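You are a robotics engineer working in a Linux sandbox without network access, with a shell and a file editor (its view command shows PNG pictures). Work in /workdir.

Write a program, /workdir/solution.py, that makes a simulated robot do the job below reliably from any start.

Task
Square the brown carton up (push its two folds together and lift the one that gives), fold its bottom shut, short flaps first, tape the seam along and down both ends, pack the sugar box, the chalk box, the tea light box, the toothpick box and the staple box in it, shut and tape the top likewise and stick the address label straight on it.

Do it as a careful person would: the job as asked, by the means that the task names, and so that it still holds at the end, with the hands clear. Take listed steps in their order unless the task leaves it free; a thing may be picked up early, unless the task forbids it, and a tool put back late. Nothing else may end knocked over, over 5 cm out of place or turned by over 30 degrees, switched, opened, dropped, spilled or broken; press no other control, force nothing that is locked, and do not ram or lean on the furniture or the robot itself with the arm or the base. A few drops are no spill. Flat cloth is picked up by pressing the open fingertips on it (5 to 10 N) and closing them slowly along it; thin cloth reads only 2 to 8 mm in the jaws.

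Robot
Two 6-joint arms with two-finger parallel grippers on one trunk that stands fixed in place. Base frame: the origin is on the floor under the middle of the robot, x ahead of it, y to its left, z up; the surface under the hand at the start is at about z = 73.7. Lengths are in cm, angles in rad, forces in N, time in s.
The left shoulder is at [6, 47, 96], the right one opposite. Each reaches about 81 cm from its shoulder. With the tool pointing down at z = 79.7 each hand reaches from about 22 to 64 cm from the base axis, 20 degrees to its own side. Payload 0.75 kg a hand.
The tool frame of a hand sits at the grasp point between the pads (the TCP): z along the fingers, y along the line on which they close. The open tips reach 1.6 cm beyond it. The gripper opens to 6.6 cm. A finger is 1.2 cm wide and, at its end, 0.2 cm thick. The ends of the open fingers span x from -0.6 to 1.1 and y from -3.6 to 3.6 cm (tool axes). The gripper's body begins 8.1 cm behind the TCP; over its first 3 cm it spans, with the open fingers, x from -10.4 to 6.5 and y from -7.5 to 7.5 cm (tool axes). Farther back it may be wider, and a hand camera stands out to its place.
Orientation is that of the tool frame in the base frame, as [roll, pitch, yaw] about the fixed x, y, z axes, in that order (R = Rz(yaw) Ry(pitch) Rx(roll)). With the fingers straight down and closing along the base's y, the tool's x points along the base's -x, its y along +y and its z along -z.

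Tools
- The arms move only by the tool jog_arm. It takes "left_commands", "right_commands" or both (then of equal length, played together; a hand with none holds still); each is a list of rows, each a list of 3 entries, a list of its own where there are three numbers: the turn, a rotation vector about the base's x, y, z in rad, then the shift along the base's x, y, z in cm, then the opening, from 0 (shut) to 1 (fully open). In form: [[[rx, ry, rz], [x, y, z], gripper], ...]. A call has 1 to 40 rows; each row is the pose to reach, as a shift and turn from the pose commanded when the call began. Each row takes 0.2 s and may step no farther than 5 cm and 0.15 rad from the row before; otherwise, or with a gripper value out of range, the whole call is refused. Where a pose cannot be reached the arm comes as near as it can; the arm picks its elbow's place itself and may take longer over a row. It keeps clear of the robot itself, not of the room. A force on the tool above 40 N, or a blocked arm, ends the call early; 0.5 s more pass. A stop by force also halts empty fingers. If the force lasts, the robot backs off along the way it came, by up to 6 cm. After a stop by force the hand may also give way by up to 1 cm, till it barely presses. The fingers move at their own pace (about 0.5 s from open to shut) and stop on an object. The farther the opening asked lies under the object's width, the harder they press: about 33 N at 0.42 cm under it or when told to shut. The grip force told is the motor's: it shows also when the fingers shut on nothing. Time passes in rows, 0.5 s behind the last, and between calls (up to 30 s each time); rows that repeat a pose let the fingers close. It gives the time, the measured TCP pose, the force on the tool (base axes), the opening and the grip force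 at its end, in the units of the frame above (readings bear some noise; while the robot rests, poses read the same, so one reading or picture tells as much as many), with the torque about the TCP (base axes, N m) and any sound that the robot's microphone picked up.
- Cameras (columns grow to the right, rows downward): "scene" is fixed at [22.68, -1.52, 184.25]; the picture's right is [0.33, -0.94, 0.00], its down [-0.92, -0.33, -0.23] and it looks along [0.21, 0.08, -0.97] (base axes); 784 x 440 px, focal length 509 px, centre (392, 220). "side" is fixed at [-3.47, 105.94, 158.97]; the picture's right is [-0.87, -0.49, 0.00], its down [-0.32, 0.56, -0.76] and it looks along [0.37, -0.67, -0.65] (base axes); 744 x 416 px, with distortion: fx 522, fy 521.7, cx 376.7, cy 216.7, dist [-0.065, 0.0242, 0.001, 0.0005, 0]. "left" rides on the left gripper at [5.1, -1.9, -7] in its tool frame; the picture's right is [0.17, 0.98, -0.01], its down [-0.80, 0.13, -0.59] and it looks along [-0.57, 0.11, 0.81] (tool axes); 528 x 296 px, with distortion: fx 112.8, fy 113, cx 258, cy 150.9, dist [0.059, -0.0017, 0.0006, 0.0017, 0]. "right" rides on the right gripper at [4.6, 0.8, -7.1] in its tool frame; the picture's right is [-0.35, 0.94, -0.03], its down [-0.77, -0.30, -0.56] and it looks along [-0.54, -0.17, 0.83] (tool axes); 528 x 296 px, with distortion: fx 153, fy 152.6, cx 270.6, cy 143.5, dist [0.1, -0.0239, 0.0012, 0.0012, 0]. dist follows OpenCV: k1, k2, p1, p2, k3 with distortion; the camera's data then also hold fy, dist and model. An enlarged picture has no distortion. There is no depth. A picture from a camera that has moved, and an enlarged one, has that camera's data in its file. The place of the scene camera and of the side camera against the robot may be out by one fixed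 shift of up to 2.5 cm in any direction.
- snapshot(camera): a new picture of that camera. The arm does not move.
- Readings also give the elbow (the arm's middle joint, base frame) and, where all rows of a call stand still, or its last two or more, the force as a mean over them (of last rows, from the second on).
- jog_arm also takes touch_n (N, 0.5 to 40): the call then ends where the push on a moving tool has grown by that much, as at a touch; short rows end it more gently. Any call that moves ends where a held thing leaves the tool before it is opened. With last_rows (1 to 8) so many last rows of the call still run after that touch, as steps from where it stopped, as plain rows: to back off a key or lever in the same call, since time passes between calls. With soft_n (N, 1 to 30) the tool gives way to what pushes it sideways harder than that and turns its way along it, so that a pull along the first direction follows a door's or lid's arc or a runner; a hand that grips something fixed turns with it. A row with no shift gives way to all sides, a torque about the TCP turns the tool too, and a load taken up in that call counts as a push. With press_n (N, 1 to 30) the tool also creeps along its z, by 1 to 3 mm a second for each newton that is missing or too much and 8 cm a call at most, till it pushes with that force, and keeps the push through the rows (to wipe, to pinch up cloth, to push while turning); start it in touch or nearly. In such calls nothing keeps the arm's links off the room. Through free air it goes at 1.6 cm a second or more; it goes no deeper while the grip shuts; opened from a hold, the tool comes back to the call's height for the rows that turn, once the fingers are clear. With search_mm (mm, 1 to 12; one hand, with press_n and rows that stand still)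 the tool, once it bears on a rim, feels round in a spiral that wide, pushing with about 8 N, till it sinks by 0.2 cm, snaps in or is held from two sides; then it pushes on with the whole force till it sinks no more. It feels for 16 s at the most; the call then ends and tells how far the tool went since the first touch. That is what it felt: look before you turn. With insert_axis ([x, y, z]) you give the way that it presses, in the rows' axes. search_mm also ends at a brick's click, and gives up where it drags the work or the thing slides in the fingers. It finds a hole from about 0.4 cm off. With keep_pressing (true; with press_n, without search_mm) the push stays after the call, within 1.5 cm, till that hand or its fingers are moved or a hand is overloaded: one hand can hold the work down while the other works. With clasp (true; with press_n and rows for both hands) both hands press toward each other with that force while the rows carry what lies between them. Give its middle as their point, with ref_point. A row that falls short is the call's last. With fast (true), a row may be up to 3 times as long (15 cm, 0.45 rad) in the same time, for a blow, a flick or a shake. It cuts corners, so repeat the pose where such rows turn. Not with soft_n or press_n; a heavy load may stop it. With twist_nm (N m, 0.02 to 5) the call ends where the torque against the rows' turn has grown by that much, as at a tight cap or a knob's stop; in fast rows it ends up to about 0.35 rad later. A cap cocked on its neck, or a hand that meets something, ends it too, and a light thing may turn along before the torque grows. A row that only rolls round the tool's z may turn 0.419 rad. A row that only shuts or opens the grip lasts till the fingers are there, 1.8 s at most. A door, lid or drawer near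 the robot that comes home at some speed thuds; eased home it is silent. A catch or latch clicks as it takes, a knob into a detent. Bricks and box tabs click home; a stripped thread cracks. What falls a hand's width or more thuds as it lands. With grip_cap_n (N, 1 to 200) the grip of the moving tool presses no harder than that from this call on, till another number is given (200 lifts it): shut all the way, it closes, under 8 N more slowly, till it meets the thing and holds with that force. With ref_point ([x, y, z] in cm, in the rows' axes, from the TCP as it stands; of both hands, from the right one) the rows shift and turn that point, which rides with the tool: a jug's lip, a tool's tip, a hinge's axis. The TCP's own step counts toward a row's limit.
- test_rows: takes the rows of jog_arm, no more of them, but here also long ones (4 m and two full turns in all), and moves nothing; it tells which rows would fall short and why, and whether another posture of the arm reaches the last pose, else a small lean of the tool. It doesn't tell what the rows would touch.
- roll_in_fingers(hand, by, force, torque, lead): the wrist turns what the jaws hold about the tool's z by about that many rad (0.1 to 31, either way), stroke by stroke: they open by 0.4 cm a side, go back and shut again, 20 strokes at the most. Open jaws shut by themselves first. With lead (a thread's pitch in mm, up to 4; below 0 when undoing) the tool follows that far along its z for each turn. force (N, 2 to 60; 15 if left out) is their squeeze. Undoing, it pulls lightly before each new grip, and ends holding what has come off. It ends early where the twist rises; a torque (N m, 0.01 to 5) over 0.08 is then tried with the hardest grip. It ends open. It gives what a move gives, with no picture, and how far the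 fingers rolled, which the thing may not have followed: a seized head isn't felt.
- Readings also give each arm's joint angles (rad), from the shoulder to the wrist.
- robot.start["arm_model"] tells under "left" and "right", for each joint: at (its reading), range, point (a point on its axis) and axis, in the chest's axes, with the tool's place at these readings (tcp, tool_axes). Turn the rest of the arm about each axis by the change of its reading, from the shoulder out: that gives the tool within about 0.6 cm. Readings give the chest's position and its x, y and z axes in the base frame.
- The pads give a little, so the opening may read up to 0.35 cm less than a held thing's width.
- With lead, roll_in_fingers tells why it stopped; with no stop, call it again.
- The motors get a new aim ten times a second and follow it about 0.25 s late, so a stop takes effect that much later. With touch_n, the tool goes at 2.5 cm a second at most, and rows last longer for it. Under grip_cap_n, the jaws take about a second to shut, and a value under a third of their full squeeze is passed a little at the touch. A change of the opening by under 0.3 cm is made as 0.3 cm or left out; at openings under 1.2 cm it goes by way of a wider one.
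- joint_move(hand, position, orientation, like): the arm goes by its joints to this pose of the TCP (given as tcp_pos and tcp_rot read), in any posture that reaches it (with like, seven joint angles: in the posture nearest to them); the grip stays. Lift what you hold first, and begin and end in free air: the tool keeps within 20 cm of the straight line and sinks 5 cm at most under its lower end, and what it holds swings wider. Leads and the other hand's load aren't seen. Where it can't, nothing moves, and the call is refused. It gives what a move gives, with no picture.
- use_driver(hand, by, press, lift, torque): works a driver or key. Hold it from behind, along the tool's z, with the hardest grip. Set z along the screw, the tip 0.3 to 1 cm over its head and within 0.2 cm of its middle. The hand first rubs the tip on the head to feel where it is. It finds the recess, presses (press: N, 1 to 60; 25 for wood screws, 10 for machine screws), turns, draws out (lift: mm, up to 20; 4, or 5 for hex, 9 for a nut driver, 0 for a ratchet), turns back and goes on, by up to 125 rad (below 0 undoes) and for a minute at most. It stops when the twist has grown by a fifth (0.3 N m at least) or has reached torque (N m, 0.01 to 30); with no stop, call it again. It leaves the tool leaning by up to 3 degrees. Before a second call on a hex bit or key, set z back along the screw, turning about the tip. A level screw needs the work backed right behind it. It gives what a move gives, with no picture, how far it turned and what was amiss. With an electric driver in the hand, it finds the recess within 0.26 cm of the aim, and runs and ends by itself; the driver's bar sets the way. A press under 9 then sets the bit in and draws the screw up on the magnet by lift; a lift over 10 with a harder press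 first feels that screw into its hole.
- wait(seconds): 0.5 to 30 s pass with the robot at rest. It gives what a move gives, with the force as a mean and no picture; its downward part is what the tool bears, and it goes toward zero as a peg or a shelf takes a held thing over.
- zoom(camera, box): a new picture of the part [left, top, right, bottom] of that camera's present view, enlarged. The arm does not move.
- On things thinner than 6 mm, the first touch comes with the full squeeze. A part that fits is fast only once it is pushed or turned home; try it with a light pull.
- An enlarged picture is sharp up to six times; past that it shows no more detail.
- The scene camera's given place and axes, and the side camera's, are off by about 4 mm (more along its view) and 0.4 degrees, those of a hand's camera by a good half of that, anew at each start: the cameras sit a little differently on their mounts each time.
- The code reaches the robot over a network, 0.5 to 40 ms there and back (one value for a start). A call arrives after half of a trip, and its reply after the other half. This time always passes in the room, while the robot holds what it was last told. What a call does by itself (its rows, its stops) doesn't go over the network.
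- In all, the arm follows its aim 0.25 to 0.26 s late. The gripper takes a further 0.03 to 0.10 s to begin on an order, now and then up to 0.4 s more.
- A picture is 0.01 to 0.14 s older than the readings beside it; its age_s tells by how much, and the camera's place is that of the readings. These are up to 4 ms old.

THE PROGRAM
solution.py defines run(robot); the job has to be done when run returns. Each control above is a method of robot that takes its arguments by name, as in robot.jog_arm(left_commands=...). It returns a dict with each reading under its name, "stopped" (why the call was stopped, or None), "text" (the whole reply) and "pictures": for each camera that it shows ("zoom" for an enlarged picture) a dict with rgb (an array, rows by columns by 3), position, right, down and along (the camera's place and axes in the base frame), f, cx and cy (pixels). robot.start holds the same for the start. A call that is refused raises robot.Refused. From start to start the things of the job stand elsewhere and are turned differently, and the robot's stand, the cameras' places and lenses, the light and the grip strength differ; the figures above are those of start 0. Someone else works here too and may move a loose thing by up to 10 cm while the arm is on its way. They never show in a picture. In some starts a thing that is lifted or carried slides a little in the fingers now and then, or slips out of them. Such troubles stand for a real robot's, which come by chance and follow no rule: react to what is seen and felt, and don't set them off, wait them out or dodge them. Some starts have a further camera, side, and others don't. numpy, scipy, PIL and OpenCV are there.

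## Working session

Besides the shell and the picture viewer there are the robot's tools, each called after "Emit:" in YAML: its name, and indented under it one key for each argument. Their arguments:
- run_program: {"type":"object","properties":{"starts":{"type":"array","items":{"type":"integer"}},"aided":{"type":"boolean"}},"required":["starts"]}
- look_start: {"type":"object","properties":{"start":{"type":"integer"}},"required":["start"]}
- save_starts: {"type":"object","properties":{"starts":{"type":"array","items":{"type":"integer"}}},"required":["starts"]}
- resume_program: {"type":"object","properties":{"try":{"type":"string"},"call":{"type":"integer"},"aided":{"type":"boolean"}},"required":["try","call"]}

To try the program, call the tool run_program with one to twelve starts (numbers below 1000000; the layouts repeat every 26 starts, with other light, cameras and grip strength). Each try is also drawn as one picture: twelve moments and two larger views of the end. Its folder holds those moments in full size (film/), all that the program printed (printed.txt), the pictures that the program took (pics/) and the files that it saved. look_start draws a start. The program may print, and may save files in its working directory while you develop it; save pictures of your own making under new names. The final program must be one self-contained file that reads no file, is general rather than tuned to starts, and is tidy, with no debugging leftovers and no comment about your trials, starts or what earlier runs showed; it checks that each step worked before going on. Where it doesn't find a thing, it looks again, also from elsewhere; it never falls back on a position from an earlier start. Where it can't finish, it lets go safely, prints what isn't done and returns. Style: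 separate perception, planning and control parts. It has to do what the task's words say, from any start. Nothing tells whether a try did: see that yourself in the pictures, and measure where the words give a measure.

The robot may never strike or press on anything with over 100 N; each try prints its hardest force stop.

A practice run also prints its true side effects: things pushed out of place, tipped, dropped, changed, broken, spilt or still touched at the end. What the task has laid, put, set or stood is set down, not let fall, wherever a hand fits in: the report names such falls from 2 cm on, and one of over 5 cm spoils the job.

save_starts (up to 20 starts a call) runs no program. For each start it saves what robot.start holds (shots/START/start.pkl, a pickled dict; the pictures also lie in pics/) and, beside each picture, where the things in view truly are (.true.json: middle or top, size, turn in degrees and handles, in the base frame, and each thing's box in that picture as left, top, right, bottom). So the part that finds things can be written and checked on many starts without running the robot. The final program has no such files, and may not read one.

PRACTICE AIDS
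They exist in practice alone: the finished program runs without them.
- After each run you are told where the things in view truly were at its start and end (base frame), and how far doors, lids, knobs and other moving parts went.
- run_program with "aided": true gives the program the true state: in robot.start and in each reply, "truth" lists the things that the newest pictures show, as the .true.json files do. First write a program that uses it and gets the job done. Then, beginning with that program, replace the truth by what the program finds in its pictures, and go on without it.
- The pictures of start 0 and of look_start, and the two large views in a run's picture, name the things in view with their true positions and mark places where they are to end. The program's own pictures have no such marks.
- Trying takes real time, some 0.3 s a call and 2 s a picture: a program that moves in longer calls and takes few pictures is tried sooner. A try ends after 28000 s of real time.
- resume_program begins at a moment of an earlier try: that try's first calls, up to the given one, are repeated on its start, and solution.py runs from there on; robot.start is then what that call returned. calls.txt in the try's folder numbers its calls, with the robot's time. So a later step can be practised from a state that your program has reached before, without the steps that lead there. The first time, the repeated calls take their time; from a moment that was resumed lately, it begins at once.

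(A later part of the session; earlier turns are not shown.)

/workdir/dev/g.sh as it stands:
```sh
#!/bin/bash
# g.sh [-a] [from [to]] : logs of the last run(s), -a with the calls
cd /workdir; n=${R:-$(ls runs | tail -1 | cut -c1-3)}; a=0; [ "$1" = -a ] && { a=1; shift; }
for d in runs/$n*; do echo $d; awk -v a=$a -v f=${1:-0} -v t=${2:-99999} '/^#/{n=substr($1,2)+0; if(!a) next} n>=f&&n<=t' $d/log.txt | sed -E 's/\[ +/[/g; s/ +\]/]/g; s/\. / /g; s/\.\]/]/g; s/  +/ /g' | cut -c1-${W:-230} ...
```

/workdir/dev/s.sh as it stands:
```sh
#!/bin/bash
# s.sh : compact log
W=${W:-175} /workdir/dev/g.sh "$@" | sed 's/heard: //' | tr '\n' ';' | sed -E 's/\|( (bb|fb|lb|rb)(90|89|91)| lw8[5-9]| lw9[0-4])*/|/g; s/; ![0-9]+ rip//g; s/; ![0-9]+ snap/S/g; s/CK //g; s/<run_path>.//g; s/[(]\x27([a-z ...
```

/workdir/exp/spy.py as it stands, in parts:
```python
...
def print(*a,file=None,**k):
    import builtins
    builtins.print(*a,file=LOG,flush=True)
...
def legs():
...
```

Emit:
run_program:
  starts: [4,5,6,7,9,11]
  aided: true

```text
start 4: the program ran to its end; ended at 1508 s after 700 calls; force stops 0; side effects: none; picture: runs/123_start4/film.png
truly, at the start (base frame, cm): brown carton middle [43.5, 4.4, 74.3], turned -100.0 degrees; sugar box middle [64.3, 37.9, 76.0], turned -1.0 degrees; brown carton inside top [39.1, 5.2, 82.0], turned -100.0 degrees; chalk box middle [62.9, 22.5, 75.3], turned -129.0 degrees; tea light box middle [39.7, 29.6, 75.9], turned 106.0 degrees; toothpick box middle [40.5, 40.8, 75.9], turned -96.0 degrees; staple box middle [51.6, 25.9, 75.5], turned -62.0 degrees; address label middle [29.9, -43.3, 81.7], turned -126.0 degrees; brown carton back bottom flap middle [32.2, -8.9, 75.3], turned to 0.0 degrees (shut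 90.0, open 0.0); brown carton back wall middle [41.0, -10.3, 75.3], turned to 178.0 degrees (shut 90.0, open 0.0); brown carton right bottom flap middle [32.1, -11.9, 74.6], turned to -0.0 degrees (shut 90.0, open 0.0); brown carton front bottom flap middle [34.7, 5.9, 74.3], turned to 0.0 degrees (shut 90.0, open 0.0); brown carton back top flap middle [49.8, -11.8, 75.3], turned to 0.0 degrees (shut 90.0, open 0.0); brown carton left bottom flap middle [35.6, 8.8, 75.0], turned to 0.0 degrees (shut 90.0, open 0.0); brown carton left wall middle [44.0, 7.4, 75.0], turned to 2.0 degrees (shut 90.0, open 0.0); brown carton front top flap middle [52.3, 3.0, 74.3], turned to 0.0 degrees (shut 90.0, open 0.0)
truly, at the end (base frame, cm): brown carton middle [45.4, 10.7, 79.4], turned -39.0 degrees; sugar box middle [40.0, 4.2, 76.3], turned -128.0 degrees; brown carton inside top [40.5, 4.7, 74.9], turned -39.0 degrees; chalk box middle [40.1, 4.3, 79.2], turned -127.0 degrees; tea light box middle [44.9, 0.4, 76.6], turned 52.0 degrees; toothpick box middle [33.7, 9.3, 76.6], turned -129.0 degrees; staple box middle [41.5, 6.2, 81.6], turned -126.0 degrees; address label middle [38.9, 2.2, 84.7], turned 50.0 degrees
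truly, parts that move: brown carton back bottom flap turns from 90 (shut) to 0 (open) degrees: 0 at the start, -0.1 to 90.3 on the way, 90 at the end; brown carton back wall turns from 90 (shut) to 0 (open) degrees: 178 at the start, 45 to 178 on the way, 89.6 at the end; brown carton right bottom flap turns from 90 (shut) to 0 (open) degrees: -0 at the start, -15.2 to 129.5 on the way, 89.7 at the end; brown carton front bottom flap turns from 90 (shut) to 0 (open) degrees: 0 at the start, 0 to 90.3 on the way, 90 at the end; brown carton back top flap turns from 90 (shut) to 0 (open) degrees: 0 at the start, -97.3 to 90.3 on the way, 90.3 at the end; brown carton left bottom flap turns from 90 (shut) to 0 (open) degrees: 0 at the start, -13.4 to 129.8 on the way, 89.7 at the end; brown carton left wall turns from 90 (shut) to 0 (open) degrees: 2 at the start, 2 to 135 on the way, 90.4 at the end; brown carton front top flap turns from 90 (shut) to 0 (open) degrees: 0 at the start, -4.6 to 90.3 on the way, 90.2 at the end

start 5: the program ran to its end; ended at 1468 s after 681 calls; force stops 0; side effects: none; picture: runs/123_start5/film.png
truly, at the start (base frame, cm): brown carton middle [44.4, 4.8, 74.1], turned -79.0 degrees; sugar box middle [37.7, 21.6, 75.7], turned -52.0 degrees; brown carton inside top [40.0, 4.0, 81.8], turned -79.0 degrees; chalk box middle [61.8, 30.2, 75.0], turned -99.0 degrees; tea light box middle [37.8, 37.2, 75.6], turned -15.0 degrees; toothpick box middle [54.6, 28.4, 75.6], turned 81.0 degrees; staple box middle [59.2, 14.1, 75.2], turned 117.0 degrees; address label middle [37.5, -52.3, 81.4], turned -117.0 degrees; brown carton back bottom flap middle [38.5, -11.5, 75.0], turned to 0.0 degrees (shut 90.0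, open 0.0); brown carton front bottom flap middle [35.7, 3.2, 74.1], turned to 0.0 degrees (shut 90.0, open 0.0); brown carton left bottom flap middle [35.5, 6.2, 74.8], turned to 0.0 degrees (shut 90.0, open 0.0); brown carton back wall middle [47.2, -9.9, 75.0], turned to 178.0 degrees (shut 90.0, open 0.0); brown carton left wall middle [43.9, 7.8, 74.8], turned to 2.0 degrees (shut 90.0, open 0.0); brown carton left top flap middle [52.2, 9.4, 74.8], turned to 0.0 degrees (shut 90.0, open 0.0); brown carton back top flap middle [55.9, -8.2, 75.0], turned to 0.0 degrees (shut 90.0, open 0.0); brown carton front top flap middle [53.1, 6.5, 74.1], turned to 0.0 degrees (shut 90.0, open 0.0)
truly, at the end (base frame, cm): brown carton middle [45.8, 12.5, 79.2], turned -34.0 degrees; sugar box middle [40.4, 5.4, 76.1], turned -124.0 degrees; brown carton inside top [41.5, 6.1, 74.7], turned -34.0 degrees; chalk box middle [40.7, 5.6, 79.0], turned -124.0 degrees; tea light box middle [45.7, 1.8, 76.3], turned -123.0 degrees; toothpick box middle [34.3, 10.2, 76.4], turned -122.0 degrees; staple box middle [42.3, 7.2, 81.4], turned -123.0 degrees; address label middle [39.8, 3.5, 84.4], turned 55.0 degrees
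truly, parts that move: brown carton back bottom flap turns from 90 (shut) to 0 (open) degrees: 0 at the start, -0.1 to 90.3 on the way, 90 at the end; brown carton front bottom flap turns from 90 (shut) to 0 (open) degrees: 0 at the start, 0 to 90.3 on the way, 90 at the end; brown carton left bottom flap turns from 90 (shut) to 0 (open) degrees: 0 at the start, -12.8 to 127.2 on the way, 89.7 at the end; brown carton back wall turns from 90 (shut) to 0 (open) degrees: 178 at the start, 45 to 178 on the way, 87.8 at the end; brown carton left wall turns from 90 (shut) to 0 (open) degrees: 2 at the start, 2 to 135 on the way, 92.2 at the end; brown carton left top flap turns from 90 (shut) to 0 (open) degrees: 0 at the start, -12.5 to 125.1 on the way, 90 at the end; brown carton back top flap turns from 90 (shut) to 0 (open) degrees: 0 at the start, -99.1 to 90.3 on the way, 90.3 at the end; brown carton front top flap turns from 90 (shut) to 0 (open) degrees: 0 at the start, -5 to 90.3 on the way, 90.2 at the end

start 6: the program ran to its end; ended at 1482 s after 678 calls; force stops 0; side effects: none; picture: runs/123_start6/film.png
truly, at the start (base frame, cm): brown carton middle [37.4, 2.8, 74.5], turned -91.0 degrees; sugar box middle [60.7, 19.4, 76.2], turned 86.0 degrees; brown carton inside top [32.9, 2.9, 82.2], turned -91.0 degrees; chalk box middle [40.3, 42.1, 75.5], turned 118.0 degrees; tea light box middle [51.2, 34.2, 76.1], turned -40.0 degrees; toothpick box middle [36.3, 26.8, 76.1], turned 14.0 degrees; staple box middle [46.1, 25.1, 75.7], turned 71.0 degrees; address label middle [42.7, -47.0, 81.9], turned -105.0 degrees; brown carton back bottom flap middle [28.1, -12.0, 75.5], turned to 0.0 degrees (shut 90.0, open 0.0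); brown carton front bottom flap middle [28.5, 3.0, 74.5], turned to 0.0 degrees (shut 90.0, open 0.0); brown carton back wall middle [37.0, -12.2, 75.5], turned to 178.0 degrees (shut 90.0, open 0.0); brown carton left bottom flap middle [29.0, 6.0, 75.2], turned to 0.0 degrees (shut 90.0, open 0.0); brown carton left wall middle [37.5, 5.8, 75.2], turned to 2.0 degrees (shut 90.0, open 0.0); brown carton back top flap middle [45.9, -12.4, 75.5], turned to 0.0 degrees (shut 90.0, open 0.0); brown carton front top flap middle [46.3, 2.6, 74.5], turned to 0.0 degrees (shut 90.0, open 0.0); brown carton left top flap middle [46.0, 5.6, 75.2], turned to 0.0 degrees (shut 90.0, open 0.0)
truly, at the end (base frame, cm): brown carton middle [46.2, 10.1, 79.6], turned -37.0 degrees; sugar box middle [40.8, 3.6, 76.5], turned 53.0 degrees; brown carton inside top [41.5, 4.0, 75.1], turned -37.0 degrees; chalk box middle [40.9, 3.8, 79.4], turned 54.0 degrees; tea light box middle [45.8, -0.4, 76.8], turned -126.0 degrees; toothpick box middle [34.6, 8.5, 76.8], turned -127.0 degrees; staple box middle [42.3, 5.3, 81.8], turned 53.0 degrees; address label middle [39.7, 1.7, 84.9], turned 53.0 degrees
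truly, parts that move: brown carton back bottom flap turns from 90 (shut) to 0 (open) degrees: 0 at the start, -0.7 to 90.3 on the way, 90 at the end; brown carton front bottom flap turns from 90 (shut) to 0 (open) degrees: 0 at the start, 0 to 90.3 on the way, 90 at the end; brown carton back wall turns from 90 (shut) to 0 (open) degrees: 178 at the start, 45 to 178 on the way, 87.7 at the end; brown carton left bottom flap turns from 90 (shut) to 0 (open) degrees: 0 at the start, -14.5 to 129.4 on the way, 89.7 at the end; brown carton left wall turns from 90 (shut) to 0 (open) degrees: 2 at the start, 2 to 135 on the way, 92.3 at the end; brown carton back top flap turns from 90 (shut) to 0 (open) degrees: 0 at the start, -96.7 to 90.3 on the way, 90.3 at the end; brown carton front top flap turns from 90 (shut) to 0 (open) degrees: 0 at the start, -5 to 90.3 on the way, 90.2 at the end; brown carton left top flap turns from 90 (shut) to 0 (open) degrees: 0 at the start, -12.7 to 127.9 on the way, 90 at the end

start 7: the program ran to its end; ended at 1554 s after 685 calls; force stops 0; side effects: none; picture: runs/123_start7/film.png
truly, at the start (base frame, cm): brown carton middle [42.8, 5.7, 73.3], turned -93.0 degrees; sugar box middle [67.3, 24.2, 74.9], turned -60.0 degrees; brown carton inside top [38.3, 5.8, 81.0], turned -93.0 degrees; chalk box middle [44.7, 50.3, 74.2], turned -121.0 degrees; tea light box middle [55.2, 46.8, 74.8], turned 3.0 degrees; toothpick box middle [61.0, 15.5, 74.8], turned 62.0 degrees; staple box middle [44.6, 26.9, 74.4], turned -178.0 degrees; address label middle [33.5, -43.5, 80.6], turned -90.0 degrees; brown carton back bottom flap middle [33.2, -8.9, 74.1], turned to 0.1 degrees (shut 90.0, open 0.0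); brown carton back wall middle [42.1, -9.3, 74.2], turned to 178.0 degrees (shut 90.0, open 0.0); brown carton front bottom flap middle [33.9, 6.1, 73.3], turned to 0.0 degrees (shut 90.0, open 0.0); brown carton left bottom flap middle [34.4, 9.1, 74.0], turned to 0.0 degrees (shut 90.0, open 0.0); brown carton left wall middle [42.9, 8.7, 74.0], turned to 2.0 degrees (shut 90.0, open 0.0); brown carton back top flap middle [51.0, -9.7, 74.2], turned to 0.0 degrees (shut 90.0, open 0.0); brown carton front top flap middle [51.6, 5.3, 73.3], turned to 0.0 degrees (shut 90.0, open 0.0); brown carton left top flap middle [51.4, 8.3, 74.0], turned to 0.0 degrees (shut 90.0, open 0.0)
truly, at the end (base frame, cm): brown carton middle [45.8, 10.6, 78.3], turned -39.0 degrees; sugar box middle [40.0, 4.1, 75.2], turned -128.0 degrees; brown carton inside top [41.0, 4.5, 73.9], turned -39.0 degrees; chalk box middle [40.2, 4.3, 78.1], turned 53.0 degrees; tea light box middle [44.6, 0.0, 75.5], turned -128.0 degrees; toothpick box middle [33.9, 9.1, 75.5], turned 49.0 degrees; staple box middle [41.9, 6.1, 80.5], turned 53.0 degrees; address label middle [39.1, 2.1, 83.6], turned 51.0 degrees
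truly, parts that move: brown carton back bottom flap turns from 90 (shut) to 0 (open) degrees: 0.1 at the start, 0 to 90.3 on the way, 90 at the end; brown carton back wall turns from 90 (shut) to 0 (open) degrees: 178 at the start, 45 to 178 on the way, 87.7 at the end; brown carton front bottom flap turns from 90 (shut) to 0 (open) degrees: 0 at the start, 0 to 90.3 on the way, 90 at the end; brown carton left bottom flap turns from 90 (shut) to 0 (open) degrees: 0 at the start, -13.4 to 127.2 on the way, 89.7 at the end; brown carton left wall turns from 90 (shut) to 0 (open) degrees: 2 at the start, 2 to 135 on the way, 92.3 at the end; brown carton back top flap turns from 90 (shut) to 0 (open) degrees: 0 at the start, -97.5 to 90.3 on the way, 90.2 at the end; brown carton front top flap turns from 90 (shut) to 0 (open) degrees: 0 at the start, -4.5 to 90.3 on the way, 90.2 at the end; brown carton left top flap turns from 90 (shut) to 0 (open) degrees: 0 at the start, -12.8 to 124.8 on the way, 89.9 at the end

start 9: the program ran to its end; ended at 1549 s after 680 calls; force stops 0; side effects: none; picture: runs/123_start9/film.png
truly, at the start (base frame, cm): brown carton middle [42.6, 0.6, 74.2], turned -87.0 degrees; sugar box middle [60.5, 15.3, 75.9], turned -80.0 degrees; brown carton inside top [38.1, 0.4, 81.9], turned -87.0 degrees; chalk box middle [50.8, 35.6, 75.2], turned 78.0 degrees; tea light box middle [50.6, 21.2, 75.8], turned -54.0 degrees; toothpick box middle [32.3, 40.1, 75.8], turned -104.0 degrees; staple box middle [37.3, 17.7, 75.4], turned 85.0 degrees; address label middle [43.9, -49.4, 81.6], turned -87.0 degrees; brown carton back bottom flap middle [34.4, -14.7, 75.2], turned to 0.0 degrees (shut 90.0, open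 0.0); brown carton back wall middle [43.3, -14.3, 75.2], turned to 178.0 degrees (shut 90.0, open 0.0); brown carton front bottom flap middle [33.7, 0.2, 74.2], turned to 0.0 degrees (shut 90.0, open 0.0); brown carton left bottom flap middle [33.9, 3.3, 74.9], turned to 0.0 degrees (shut 90.0, open 0.0); brown carton left wall middle [42.4, 3.6, 74.9], turned to 2.0 degrees (shut 90.0, open 0.0); brown carton back top flap middle [52.1, -13.9, 75.2], turned to 0.0 degrees (shut 90.0, open 0.0); brown carton left top flap middle [50.9, 4.0, 74.9], turned to 0.0 degrees (shut 90.0, open 0.0); brown carton front top flap middle [51.4, 1.0, 74.2], turned to 0.0 degrees (shut 90.0, open 0.0)
truly, at the end (base frame, cm): brown carton middle [44.5, 10.7, 79.3], turned -37.0 degrees; sugar box middle [39.0, 4.3, 76.2], turned -127.0 degrees; brown carton inside top [39.9, 4.5, 74.8], turned -37.0 degrees; chalk box middle [39.4, 4.6, 79.1], turned 53.0 degrees; tea light box middle [43.8, -0.1, 76.5], turned -128.0 degrees; toothpick box middle [32.8, 9.0, 76.5], turned -129.0 degrees; staple box middle [40.9, 6.4, 81.5], turned 52.0 degrees; address label middle [37.9, 2.1, 84.6], turned 53.0 degrees
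truly, parts that move: brown carton back bottom flap turns from 90 (shut) to 0 (open) degrees: 0 at the start, -0.4 to 90.3 on the way, 90 at the end; brown carton back wall turns from 90 (shut) to 0 (open) degrees: 178 at the start, 45 to 178 on the way, 87.9 at the end; brown carton front bottom flap turns from 90 (shut) to 0 (open) degrees: 0 at the start, 0 to 90.3 on the way, 90 at the end; brown carton left bottom flap turns from 90 (shut) to 0 (open) degrees: 0 at the start, -13.6 to 125.6 on the way, 89.7 at the end; brown carton left wall turns from 90 (shut) to 0 (open) degrees: 2 at the start, 2 to 135 on the way, 92.1 at the end; brown carton back top flap turns from 90 (shut) to 0 (open) degrees: 0 at the start, -95.2 to 90.3 on the way, 90.3 at the end; brown carton left top flap turns from 90 (shut) to 0 (open) degrees: 0 at the start, -12.6 to 125.8 on the way, 89.9 at the end; brown carton front top flap turns from 90 (shut) to 0 (open) degrees: 0 at the start, -5.1 to 90.3 on the way, 90.2 at the end

start 11: the program ran to its end; ended at 1507 s after 684 calls; force stops 0; side effects: none; picture: runs/123_start11/film.png
truly, at the start (base frame, cm): brown carton middle [42.0, 7.6, 74.4], turned -97.0 degrees; sugar box middle [54.4, 48.4, 76.0], turned -65.0 degrees; brown carton inside top [37.6, 8.1, 82.1], turned -97.0 degrees; chalk box middle [47.6, 29.0, 75.3], turned -57.0 degrees; tea light box middle [63.1, 10.0, 75.9], turned 108.0 degrees; toothpick box middle [38.4, 37.5, 75.9], turned 22.0 degrees; staple box middle [61.8, 30.2, 75.5], turned 144.0 degrees; address label middle [53.1, -44.1, 81.8], turned -101.0 degrees; brown carton back bottom flap middle [31.4, -6.2, 75.3], turned to 0.0 degrees (shut 90.0, open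 0.0); brown carton back wall middle [40.2, -7.3, 75.3], turned to 178.0 degrees (shut 90.0, open 0.0); brown carton front bottom flap middle [33.2, 8.6, 74.4], turned to 0.0 degrees (shut 90.0, open 0.0); brown carton left bottom flap middle [33.9, 11.6, 75.1], turned to 0.0 degrees (shut 90.0, open 0.0); brown carton left wall middle [42.4, 10.6, 75.1], turned to 2.0 degrees (shut 90.0, open 0.0); brown carton back top flap middle [49.0, -8.4, 75.3], turned to 0.0 degrees (shut 90.0, open 0.0); brown carton front top flap middle [50.8, 6.5, 74.4], turned to 0.0 degrees (shut 90.0, open 0.0); brown carton left top flap middle [50.8, 9.5, 75.1], turned to 0.0 degrees (shut 90.0, open 0.0)
truly, at the end (base frame, cm): brown carton middle [45.8, 10.2, 79.5], turned -34.0 degrees; sugar box middle [40.7, 3.4, 76.4], turned -124.0 degrees; brown carton inside top [41.5, 3.8, 75.0], turned -34.0 degrees; chalk box middle [41.0, 3.9, 79.3], turned -124.0 degrees; tea light box middle [45.7, -0.3, 76.7], turned 55.0 degrees; toothpick box middle [34.2, 8.1, 76.7], turned -126.0 degrees; staple box middle [42.4, 5.9, 81.7], turned -126.0 degrees; address label middle [39.7, 1.3, 84.7], turned 58.0 degrees
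truly, parts that move: brown carton back bottom flap turns from 90 (shut) to 0 (open) degrees: 0 at the start, -1.5 to 90.3 on the way, 90 at the end; brown carton back wall turns from 90 (shut) to 0 (open) degrees: 178 at the start, 45 to 178 on the way, 87.7 at the end; brown carton front bottom flap turns from 90 (shut) to 0 (open) degrees: 0 at the start, -0.4 to 90.3 on the way, 90 at the end; brown carton left bottom flap turns from 90 (shut) to 0 (open) degrees: 0 at the start, -15.1 to 129.7 on the way, 89.7 at the end; brown carton left wall turns from 90 (shut) to 0 (open) degrees: 2 at the start, 2 to 135 on the way, 92.3 at the end; brown carton back top flap turns from 90 (shut) to 0 (open) degrees: 0 at the start, -98.4 to 90.3 on the way, 90.3 at the end; brown carton front top flap turns from 90 (shut) to 0 (open) degrees: 0 at the start, -4.7 to 90.3 on the way, 90.2 at the end; brown carton left top flap turns from 90 (shut) to 0 (open) degrees: 0 at the start, -13.9 to 126.6 on the way, 90 at the end
```

```bash
cd /workdir && dev/s.sh
```

```text
runs/123_start11;calibrate 70;w 35.8;w 34.7;square_up 130;shut_bottom 189;r-RR;-rRRR;r-RRR;r-RRS;tape_bottom 276;fill 450;shut_top 500;r-_R;r-RRR;-rRRR;r-R_S;tape_top 598;stick_label 650;return_gun 669;label [-2.8 -0.5 5.3] 2.0 [84.7, 84.8]
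runs/123_start4;calibrate 69;w 36.1;w 34.8;square_up 130;shut_bottom 189;r-RR;r-RRR;-rRRR;r-RRS;tape_bottom 275;fill 461;shut_top 511;r-RR;r-RRR;---RRR;r-R_S;tape_top 611;stick_label 665;return_gun 685;label [-3.2 -0.3 5.3] -1.0 [84.6, 84.7]
runs/123_start5;calibrate 69;w 36.3;w 35.2;square_up 116;shut_bottom 175;r-_R; held#206 [4.5 0 -0] rel103 G[5.2 0.6 -0.5] rel103 tw0 ca-1;-r-RRR;--rRRR;r-RRS;tape_bottom 260;MOVED#307 toothpick box [54.6 28.4 75.6] [55 30.8 75.6];MOVED#309 toothpick box [55 30.8 75.6] [55.7 34.8 75.6];again: the toothpick box is not between the fingers.;fill 441;shut_top 491;r-_R, rip;-r-RRR;--rRRR;r-RRS;tape_top 592;stick_label 644;return_gun 666;label [-3.5 0.1 5.2] -1.0 [84.4, 84.5]
runs/123_start6;calibrate 69;w 36.0;w 34.9; fit#123 [0.4 -4.6] 1 [2] | ;square_up 123;shut_bottom 182;r-_R;r-RRR;r-RRR;r-RRS;tape_bottom 267;fill 425;shut_top 475;-r_R;-rRRR;-rRRR;r-_RS;tape_top 574;stick_label 625;return_gun 663;label [-2.5 -0.3 5.3] 0.0 [84.8, 84.9]
runs/123_start7;calibrate 65;w 36.0;w 34.9; fit#127 [0.5 -4.3] 2 [2] | ;square_up 127;shut_bottom 186;r-RR;-rRRR;r-RRR;r-RRS;tape_bottom 271;fill 444;shut_top 501;r-RR;--rRRR;-rRRR;r-RRS;tape_top 605;stick_label 655;return_gun 672;label [-2.8 -0.8 5.2] 0.0 [83.5, 83.6]
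runs/123_start9;calibrate 66;MOVED#68 staple box [37.3 17.7 75.4] [39.7 17.1 75.4];MOVED#70 staple box [39.7 17.1 75.4] [43.8 16.2 75.4];w 35.9;w 34.8;square_up 143;[62 85 39 85] ;shut_bottom 202;r-R_S;r-RRR;r-RRR;r-_RS;tape_bottom 286;fill 454;shut_top 504;-rRR;-rRRR;-rRRR;r-RR; !574 right hand  (row 3: the arm would meet the robot's body; short by 0.4 cm and 0.0 rad) [-0.78, 0.87, 1.17, -1.13, 0.6S;tape_top 601;stick_label 650;return_gun 667;label [-3.7 0.3 5] 0.0 [84.5, 84.6];
```

```bash
cd /workdir && ls && wc -l src/*.py && cat dev/b.sh && cat exp/m2.py && cat dev/s.sh && ls -d runs/* 2>/dev/null | tail -8
```

```text
__pycache__
dev
exp
pics
runs
shots
solution.py
src
start0
view
   144 src/00_head.py
    32 src/05_arm.py
    92 src/15_things.py
   375 src/20_sight.py
   345 src/30_plan.py
    53 src/31_plan_pack.py
   163 src/32_plan_tape.py
    37 src/33_plan_label.py
   179 src/40_arms.py
   421 src/50_job.py
   260 src/52_job_tape.py
    77 src/54_job_pack.py
    46 src/56_job_label.py
    74 src/58_job_run.py
  2298 total
#!/bin/bash
# b.sh mainfile : build dev solution from src + spy
cd /workdir; cat src/*.py exp/spy.py "$@" > solution.py; python3 -m py_compile solution.py
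def steps(j,start=0):
    for n,f in list(STEPS.items())[start:]: f(j); ck(f.__name__)
    t=SPY.truth.get('address label'); keep(j.look_over_table(),'end')
    if t: log('label',apply(inv(j.carton),t['centre']),wrap(t['yaw']-SPY.truth['brown carton']['yaw'],90),t['foot_top_z'])
def main(robot): steps(begin(robot)); legs()
#!/bin/bash
# s.sh : compact log
W=${W:-175} /workdir/dev/g.sh "$@" | sed 's/heard: //' | tr '\n' ';' | sed -E 's/\|( (bb|fb|lb|rb)(90|89|91)| lw8[5-9]| lw9[0-4])*/|/g; s/; ![0-9]+ rip//g; s/; ![0-9]+ snap/S/g; s/CK //g; s/<run_path>.//g; s/[(]\x27([a-z_<>]+)\x27, [0-9]+[)],?/\1/g; s/ t=[0-9]+//g; s/the force on the tool passed its limit at//g; s/ [(]the read[^;]*//g; s/Trying again: stopped[^;]*/again/g; s/Trying again/again/g; s/out of reach, approached as far as the arm can: row [0-9]+//g; s/MOVED#[0-9]+ brown carton [[][^]]*[]] [[][^]]*8[5-7][.0-9]*[]];//g; s/;runs/\nruns/g'; echo
runs/121_start8
runs/122_start8
runs/123_start11
runs/123_start4
runs/123_start5
runs/123_start6
runs/123_start7
runs/123_start9
```

```bash
cd /workdir && cat exp/spy.py && cat dev/w.py && cat src/58_job_run.py
```

```text
import pickle, os, glob, traceback, sys, time
from PIL import Image
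np.set_printoptions(precision=1, suppress=True, linewidth=160)
LOG=open('log.txt','a'); FAKE=os.getcwd()=='/tmp/dry'
def log(*a): print(*(('%.1f'%x if isinstance(x,float) else x) for x in a),file=LOG,flush=True)
class Spy:
    def __init__(s,robot):
        s.r,s.start,s.Refused,s.n,s.truth,s.k=robot,robot.start,robot.Refused,0,{},0; s.note(robot.start); s.job=None
    def note(s,r):
        s.fresh={t['name']:t for t in r.get('truth',[])}; last=s.__dict__.setdefault('last',{}); A=s.job.arms if s.__dict__.get('job') else None
        for n in (*BOXES,'red tape gun','brown carton','label feeder'):
            if n in s.fresh and A and 'left_tcp_pos' in r:
                p=np.array(s.fresh[n]['centre']); d=min(np.linalg.norm(p-r[h+'_tcp_pos']) for h in HANDS); far=d>(5 if n in BOXES else 20)
                rel=apply(inv(pose(r['left_tcp_pos'],Rotation.from_euler('xyz',r['left_tcp_rot']).as_matrix())),p); held=n in BOXES and d<4 and r['left_finger_force']>5 and r['left_opening']>2
                if n in last:
                    q,f,rl,hl=last[n]
                    if far and f and np.linalg.norm(p-q)>1.5 and (n not in BOXES or n in s.job.work.boxes) and not any(x.name=='set_box_aside' and 'blend' in (x.line or '') for x in traceback.extract_stack()): log('MOVED#%d'%s.n,n,q,p)
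                    if held and hl and np.linalg.norm(rel-rl)>1.8: log('SLID#%d'%s.n,n,rel-rl)
                last[n]=(p,far,rel,held)
        s.truth.update(s.fresh)
    def __getattr__(s,name):
        def call(**k):
            r=getattr(s.r,name)(**k); s.n+=1; s.note(r)
            if name in('jog_arm','joint_move','wait') and s.job:
                A=s.job.arms; A.reading=r; o=['#%d'%s.n]
                for h in HANDS:
                    if h+'_commands' in k: o+=[h[0],A.tip(h),'e',A.tip(h)-apply(A.aim[h],TIP),'F',np.round(r[h+'_force']).astype(int),'o',r[h+'_opening']]
                log(*o,*(['R',s.job.roller()] if s.__dict__.get('gunlog') and 'right_commands' in k else []),s.state())
                ex=[l for l in r['text'].split('\n') if not l.startswith(('clock','left_','right_','chest','left joints','right joints','stops so far','stopped in'))]
                if ex or r['stopped']: log('  !%d'%s.n,(r['stopped'] or '')[:90],*ex,*([np.round(A.joints(h)-A.zero[h],2).tolist() for h in HANDS] if 'out of' in r['text'] else []))
            return r
        return call
    def state(s):
        c=s.fresh.get('brown carton')
        a={''.join(w[0] for w in n.split()[2:4]):t['now'] for n,t in s.fresh.items() if 'now' in t}
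        t=s.fresh.get('address label')
        if t and c and t['centre'][2]>c['centre'][2]+4 and np.linalg.norm(np.subtract(t['centre'],c['centre']))<20: return '| L%s %d t%d C%s %d'%(np.array(t['centre']),t['yaw'],t['tilt'],np.array(c['centre']),c['yaw']+90)
        return '| '+' '.join('%s%.0f'%kv for kv in sorted(a.items()) if abs(kv[1])>1.5 and kv[0] not in('bw','rw'))+(' C%s %d %d'%(np.array(c['centre']),c['yaw'],c['tilt']) if c else '')
def keep(v,name,solids=()):
    SPY.k+=1; im=np.ascontiguousarray((255*(v.rgb/255)**.75).astype('u1'))
    for s in solids: cv2.polylines(im,[cv2.convexHull(np.round(v.project(s)*16).astype(np.int32))],True,(0,255,0),1,cv2.LINE_AA,4)
    Image.fromarray(im).save('v%04d_%s.png'%(SPY.n,name))
_View=View.__init__
def _v(s,picture,correction=pose(),grey=None):
    _View(s,picture,correction,grey)
    if SPY.job is not None:
        SPY.view=s; pickle.dump((picture,correction.copy(),grey,dict(SPY.truth),dict(SPY.fresh),{k:v for k,v in SPY.job.arms.reading.items() if k!='pictures'},SPY.job.arms.solids(),both(SPY.job.arms.pose)),open('p%04d.pkl'%SPY.n,'wb'))
View.__init__=_v
_fc=fit_carton
def fit_carton(view,guess,shape,spread=()):
    r=_fc(view,guess,shape,spread); keep(view,'carton',moved(r[0],shape(*r[1])) if r else moved(guess,shape(*[0]*len(spread))))
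    if r:
        c=SPY.fresh.get('brown carton'); D=inv(guess)@r[0]; e=''
        if c and SPY.job.carton is not None: E=inv(r[0])@place(*c['centre'],c['yaw']+90); e='err %.1f %.1f %.0f'%(E[0,3]-7.7*np.sign(E[0,3]),E[1,3],wrap(heading(E[:3,0]),180))
        if apart(guess,r[0])>3.5 or c and SPY.job.carton is not None and abs(r[0][2,3]-SPY.job.work.table)>3 and np.hypot(abs(E[0,3])-7.7,E[1,3])>1.4: log('  fit#%d'%SPY.n,D[:2,3],'%.0f'%heading(D[:3,0]),np.round(r[1]).astype(int),e,SPY.state().split(' C')[0])
    else: log('  fit#%d None'%SPY.n,SPY.state())
    return r
def side(name,p,size=45):
    if 'side' not in SPY.cams: return
    C=SPY.cams['side']; d=np.asarray(p)-C['position']; z=d@C['along']; u,v=C['cx']+C['f']*d@C['right']/z,C['cy']+C['f']*d@C['down']/z; h=C['f']*size/z/2
    im=SPY.zoom(camera='side',box=[int(max(0,u-h)),int(max(0,v-h)),int(min(744,u+h)),int(min(416,v+h))])['pictures']['zoom']['rgb']; m=(im.shape[1]-520)//2
    Image.fromarray((255*(im[:,m:m+520]/255)**.7).astype('u1')).save('v%04d_%s.png'%(SPY.n,name))
def ck(name):
    j=SPY.job; strip=lambda o:{k:v for k,v in o.__dict__.items() if k not in('robot','arms','sight','r','job','start','Refused','view','overview','work')}
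    a=strip(j.arms); a['reading']={k:v for k,v in a['reading'].items() if k!='pictures'}
    pickle.dump((strip(j),a,strip(j.sight),strip(SPY),j.work.__dict__),open('ck_%d.pkl'%SPY.n,'wb')); log('CK',name,SPY.n,'t=%d'%j.arms.reading['clock'])
def begin(robot,at=None):
    global SPY
    SPY=Spy(robot)
    if at is None:
        SPY.cams={k:{a:b for a,b in v.items() if a!='rgb'} for k,v in robot.start['pictures'].items()}; SPY.t0=dict(SPY.truth); SPY.job=Job(SPY); return SPY.job
    j,a,s=Job.__new__(Job),Arms.__new__(Arms),Sight.__new__(Sight)
    j.work=Workplace()
    for o,d in zip((j,a,s,SPY,j.work),pickle.load(open(glob.glob('/workdir/runs/%s*/ck_%d.pkl'%at)[0],'rb'))): o.__dict__.update(d)
    j.robot=a.robot=s.robot=SPY; s.arms=a; j.overview=None; j.arms,j.sight,SPY.job=a,s,j; return j
def run(robot):
    try: main(robot)
    except Exception: log('FAIL',[(f.name,f.lineno) for f in traceback.extract_tb(sys.exc_info()[2])][2:9],traceback.format_exc().strip().split("\n")[-1])
def handpic(h,name,box=None):
    im=SPY.zoom(camera=h,box=box or SPY.job.sight.frames[h])['pictures']['zoom']['rgb']; Image.fromarray((255*(im/255)**.7).astype('u1')).save('v%04d_%s.png'%(SPY.n,name))
def true_gun():
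    t=SPY.fresh.get('red tape gun'); j=SPY.job
    if t is None or 'handles' not in t: return None
    R0=(j.arms.pose('right')@inv(j.gun_hold))[:3,:3]
    def res(x):
        R=Rotation.from_rotvec(x[:3]).as_matrix()@R0; p=x[3:]; h=np.hypot(R[0,0],R[1,0])
        return np.r_[p-t['handles'][0],p+R@[9.35,1.75,0]-t['centre'],wrap(heading(R[:,0])-t['yaw'])*0.1*h*(h>0.4),0.1*(np.degrees(np.arccos(R[2,2]))-t['tilt']),0.7*(np.abs(R[2])@[30.7,12.5,5.8]-np.diff(t['foot_top_z'])),x[:3]*0.05]
    x=optimize.least_squares(res,np.r_[0,0,0,t['handles'][0]]).x
    return pose(x[3:],Rotation.from_rotvec(x[:3]).as_matrix()@R0)
def holdtext(H): return '%s rel%.0f tw%.0f ca%.0f'%(H[:3,3],np.degrees(np.arctan2(-H[2,2],H[0,2])),np.degrees(H[0,1]),np.degrees(H[2,1]))
def gunlog():
    G=true_gun(); j=SPY.job; c=SPY.fresh.get('brown carton')
    if G is None: return 'no gun'
    K=j.carton
    if c: K=min((place(*c['centre'],c['yaw']+90)@pose(7.7*X)@place(0,0,0,a) for a in(0,180)),key=lambda T:abs(wrap(heading(T[:3,0])-45))) if j.foot>7 else K
    Q=inv(K)@G
    return 'G%s R%s ln%.0f'%(holdtext(inv(G)@j.arms.pose('right')),apply(Q,ROLLER),np.degrees(np.arctan2(-Q[1,0],-Q[2,0])))
_fh=fit_held_gun
def fit_held_gun(view,tool,hold):
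    r=_fh(view,tool,hold); keep(view,'gun',moved(tool@inv(hold if r is None else r),[GUN_HANDLE,GUN_ROLL,GUN_ROLLER])); G=true_gun()
    if r is None or G is not None and (np.linalg.norm(apply(G,ROLLER)-apply(tool@inv(r),ROLLER))>1.1 or apart(r,TAPING_HOLD)>1.3): log('  held#%d'%SPY.n,None if r is None else holdtext(r).split(' tw')[0],gunlog().split(' R')[0])
    return r
def lab(name,size=30):
    j=SPY.job; side(name,j.arms.tip('right'),size); t=SPY.fresh.get('address label')
    if t is None: j.sight.look(j.work.carton); t=SPY.fresh.get('address label')
    if t: log(name,'#%d'%SPY.n,'tool',apply(inv(j.arms.pose('right')),t['centre']),'C',apply(inv(j.carton),t['centre']),'yaw %.0f tilt %d'%(wrap(t['yaw']-heading(j.carton[:3,0])),t['tilt']),t['foot_top_z'],t['size'],'o',j.arms.opening('right'))
    else: log(name,'unseen')

_pf=Job.push_folds
def _pf2(s,st,steps):
    w=_pf(s,st,steps)
    if steps[-1][0]<50: log('w',w)
    return w
Job.push_folds=_pf2

def print(*a,file=None,**k):
    import builtins
    builtins.print(*a,file=LOG,flush=True)
_st,_ro=Job.stick,Job.roll
def _ro2(s,*a,**k):
    r=_ro(s,*a,**k); SPY.__dict__.setdefault('rips',[]).append(('-r' if k.get('speed')!=2.5 else '_R')[r]); return r
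def _st2(s,*a):
    SPY.rips=[]
    try: return _st(s,*a)
    finally: log(''.join(SPY.rips))
Job.stick,Job.roll=_st2,_ro2

_sc=Job.see_carton
def _sc2(s,f):
    r=_sc(s,f); who=traceback.extract_stack()[-2].name
    if who.startswith('fold') and (r[1]<45 and r[3]<45 or abs(r[1]-25)<20 or 'long' in who and min(r[::2])<40): log(np.round(r).astype(int),' '.join(x for x in SPY.state().split(' C')[0].split()[1:] if x[1]=='bt'[s.foot<7]))
    return r
Job.see_carton=_sc2

def legs():
    j=SPY.job; j.see_carton(SHUT); K=j.carton; ims=[]
    for h in HANDS:
        s=SIDE[h]; c=apply(K,[0,s*10.9,0]); j.arms.gap[h]=FULL_OPENING
        Ts=[pose(c-9*R[:,2],R@rot(Y,22)) for R in (tool_axes(K[:3,:3]@rot(Z,a)@[0,-s*cos(e),-sin(e)],b*Z) for e in(40,52) for a in(0,20,-20,40,-40) for b in(1,-1))]
        T=next((T for T in Ts if handy(h,T) and clearance([T],6.6,j.work.solids())>1.5),None)
        if T is None: continue
        j.travel(**{h:[T]}); j.arms.call('wait',seconds=.5); v=j.sight.from_hand(h); j.park()
        P=np.array([[x,s*10.9,z] for z in np.arange(7,-7,-.08) for x in np.arange(-5,5,.08)]); uv=v.project(apply(K,P)).reshape(175,125,2).astype('f4')
        im=cv2.remap((255*(v.rgb/255)**.6).astype('u1'),uv[...,0],uv[...,1],1); im[np.round(np.arange(1.75,13)/.08).astype(int),:6]=255; ims.append(im)
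    Image.fromarray(np.hstack(ims)).save('v%04d_legs.png'%SPY.n)
import sys,glob
from PIL import Image,ImageDraw
a=dict(x.split('=') for x in sys.argv[1:] if '=' in x); H=int(a.get('h',300)); W=int(a.get('w',1200))
d=sorted(glob.glob('/workdir/runs/%s*'%a.get('r','')))[-1]
fs=[f for p in sys.argv[1:] if '=' not in p for f in sorted(glob.glob(d+'/'+p))]; x=y=0; o=Image.new('RGB',(W,3000)); mx=0
for f in fs:
    m=Image.open(f).convert('RGB'); m=m.resize((m.width*H//m.height,H),Image.LANCZOS); ImageDraw.Draw(m).text((2,2),f.split('/')[-1][:-4],fill='yellow')
    if x+m.width>W: x=0; y+=H
    o.paste(m,(x,y)); x+=m.width; mx=max(mx,x)
o.crop((0,0,mx,y+H)).save('/workdir/view/a.png')

    def square_up(self):
        def attempt():
            self.open_carton(next(heights))
            self.overbend()

        heights = cycle((0.78, 0.92, 0.65))
        self.persist(attempt, self.survey, 6)

    def stand_up(self):
        self.persist(self.upend, lambda: self.see_tube(self.tube, self.foot > LID + 1))
        self.persist(self.turn_to_bench, lambda: self.see_carton(OPEN))

    def fold_flaps(self, splay):
        def attempt():
            self.fold_short_flaps(splay)
            self.fold_long_flaps(splay)

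        self.persist(attempt, lambda: check(max(self.see_carton((0, 50, -splay, 50))[::2]) < 25, "a long flap is in the short flaps' way"))

    def shut_bottom(self):
        self.stand_up()
        self.fold_flaps(0)

    def tape_bottom(self):
        self.persist(self.tape_seam)
        self.put_gun(bench_room(self.work.table))

    def fill(self):
        self.persist(self.lay_down, lambda: self.see_carton(SHUT))
        self.stand_up()
        self.persist(self.splay_near_flap, lambda: self.see_carton((0, 0, -SPLAY / 2, 0)))
        self.centre_carton((0, 0, -SPLAY, 0))
        self.pack()

    def shut_top(self):
        self.see_carton((0, 0, -SPLAY, 0))
        self.fold_flaps(SPLAY)

    def tape_top(self):
        self.persist(self.tape_seam)
        goal = place(*LABEL_BENCH[:2], self.carton[2, 3], LABEL_BENCH[2])
        self.put_gun(label_room(self.work, self.carton, goal))
        self.see_carton(SHUT)
        self.persist(lambda: self.slide_carton(goal, SHUT), lambda: self.see_carton(SHUT))

    def return_gun(self):
        """Brings the gun back to where it was at the start, unless it lies there."""
        for _ in range(5):
            if travel_time(self.locate_gun() @ GUN_MIDDLE, self.gun_home @ GUN_MIDDLE, 2.5, 12) < 1:
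                return
            self.persist(lambda: self.slide_gun([self.gun_home]) or self.move_gun(), self.locate_gun)
        raise Halt("the tape gun is not back in its place")


STEPS = {"find the things": Job.calibrate, "square the carton up": Job.square_up, "fold the bottom shut": Job.shut_bottom,
         "tape the bottom": Job.tape_bottom, "pack the boxes": Job.fill, "fold the top shut": Job.shut_top,
         "tape the top": Job.tape_top, "stick the label on": Job.stick_label, "put the tape gun back": Job.return_gun}


def run(robot):
    job, undone = Job(robot), list(STEPS)
    try:
        while undone:
            STEPS[undone[0]](job)
            undone.pop(0)
        print("The carton is packed, taped and labelled.")
    except Halt as failure:
        job.let_go()
        if job.gun_home is not None:
            with suppress(Halt):
                job.return_gun()
                undone.pop()
        print(f"Stopped: {failure}. Not done: {', '.join(undone) or 'nothing'}.")
```

```bash
cd /workdir && dev/b.sh exp/m2.py && python3 - <<'E'
import glob
from PIL import Image
fs=sorted(glob.glob('runs/123_*/v*legs.png')); ims=[Image.open(f) for f in fs]
o=Image.new('RGB',(sum(i.width+6 for i in ims),175)); x=0
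for i in ims: o.paste(i,(x,0)); x+=i.width+6
o.save('view/a.png'); print(fs,o.size)
E
```

```text
['runs/123_start11/v0684_legs.png', 'runs/123_start4/v0700_legs.png', 'runs/123_start5/v0681_legs.png', 'runs/123_start6/v0678_legs.png', 'runs/123_start7/v0685_legs.png', 'runs/123_start9/v0680_legs.png'] (1536, 175)
```

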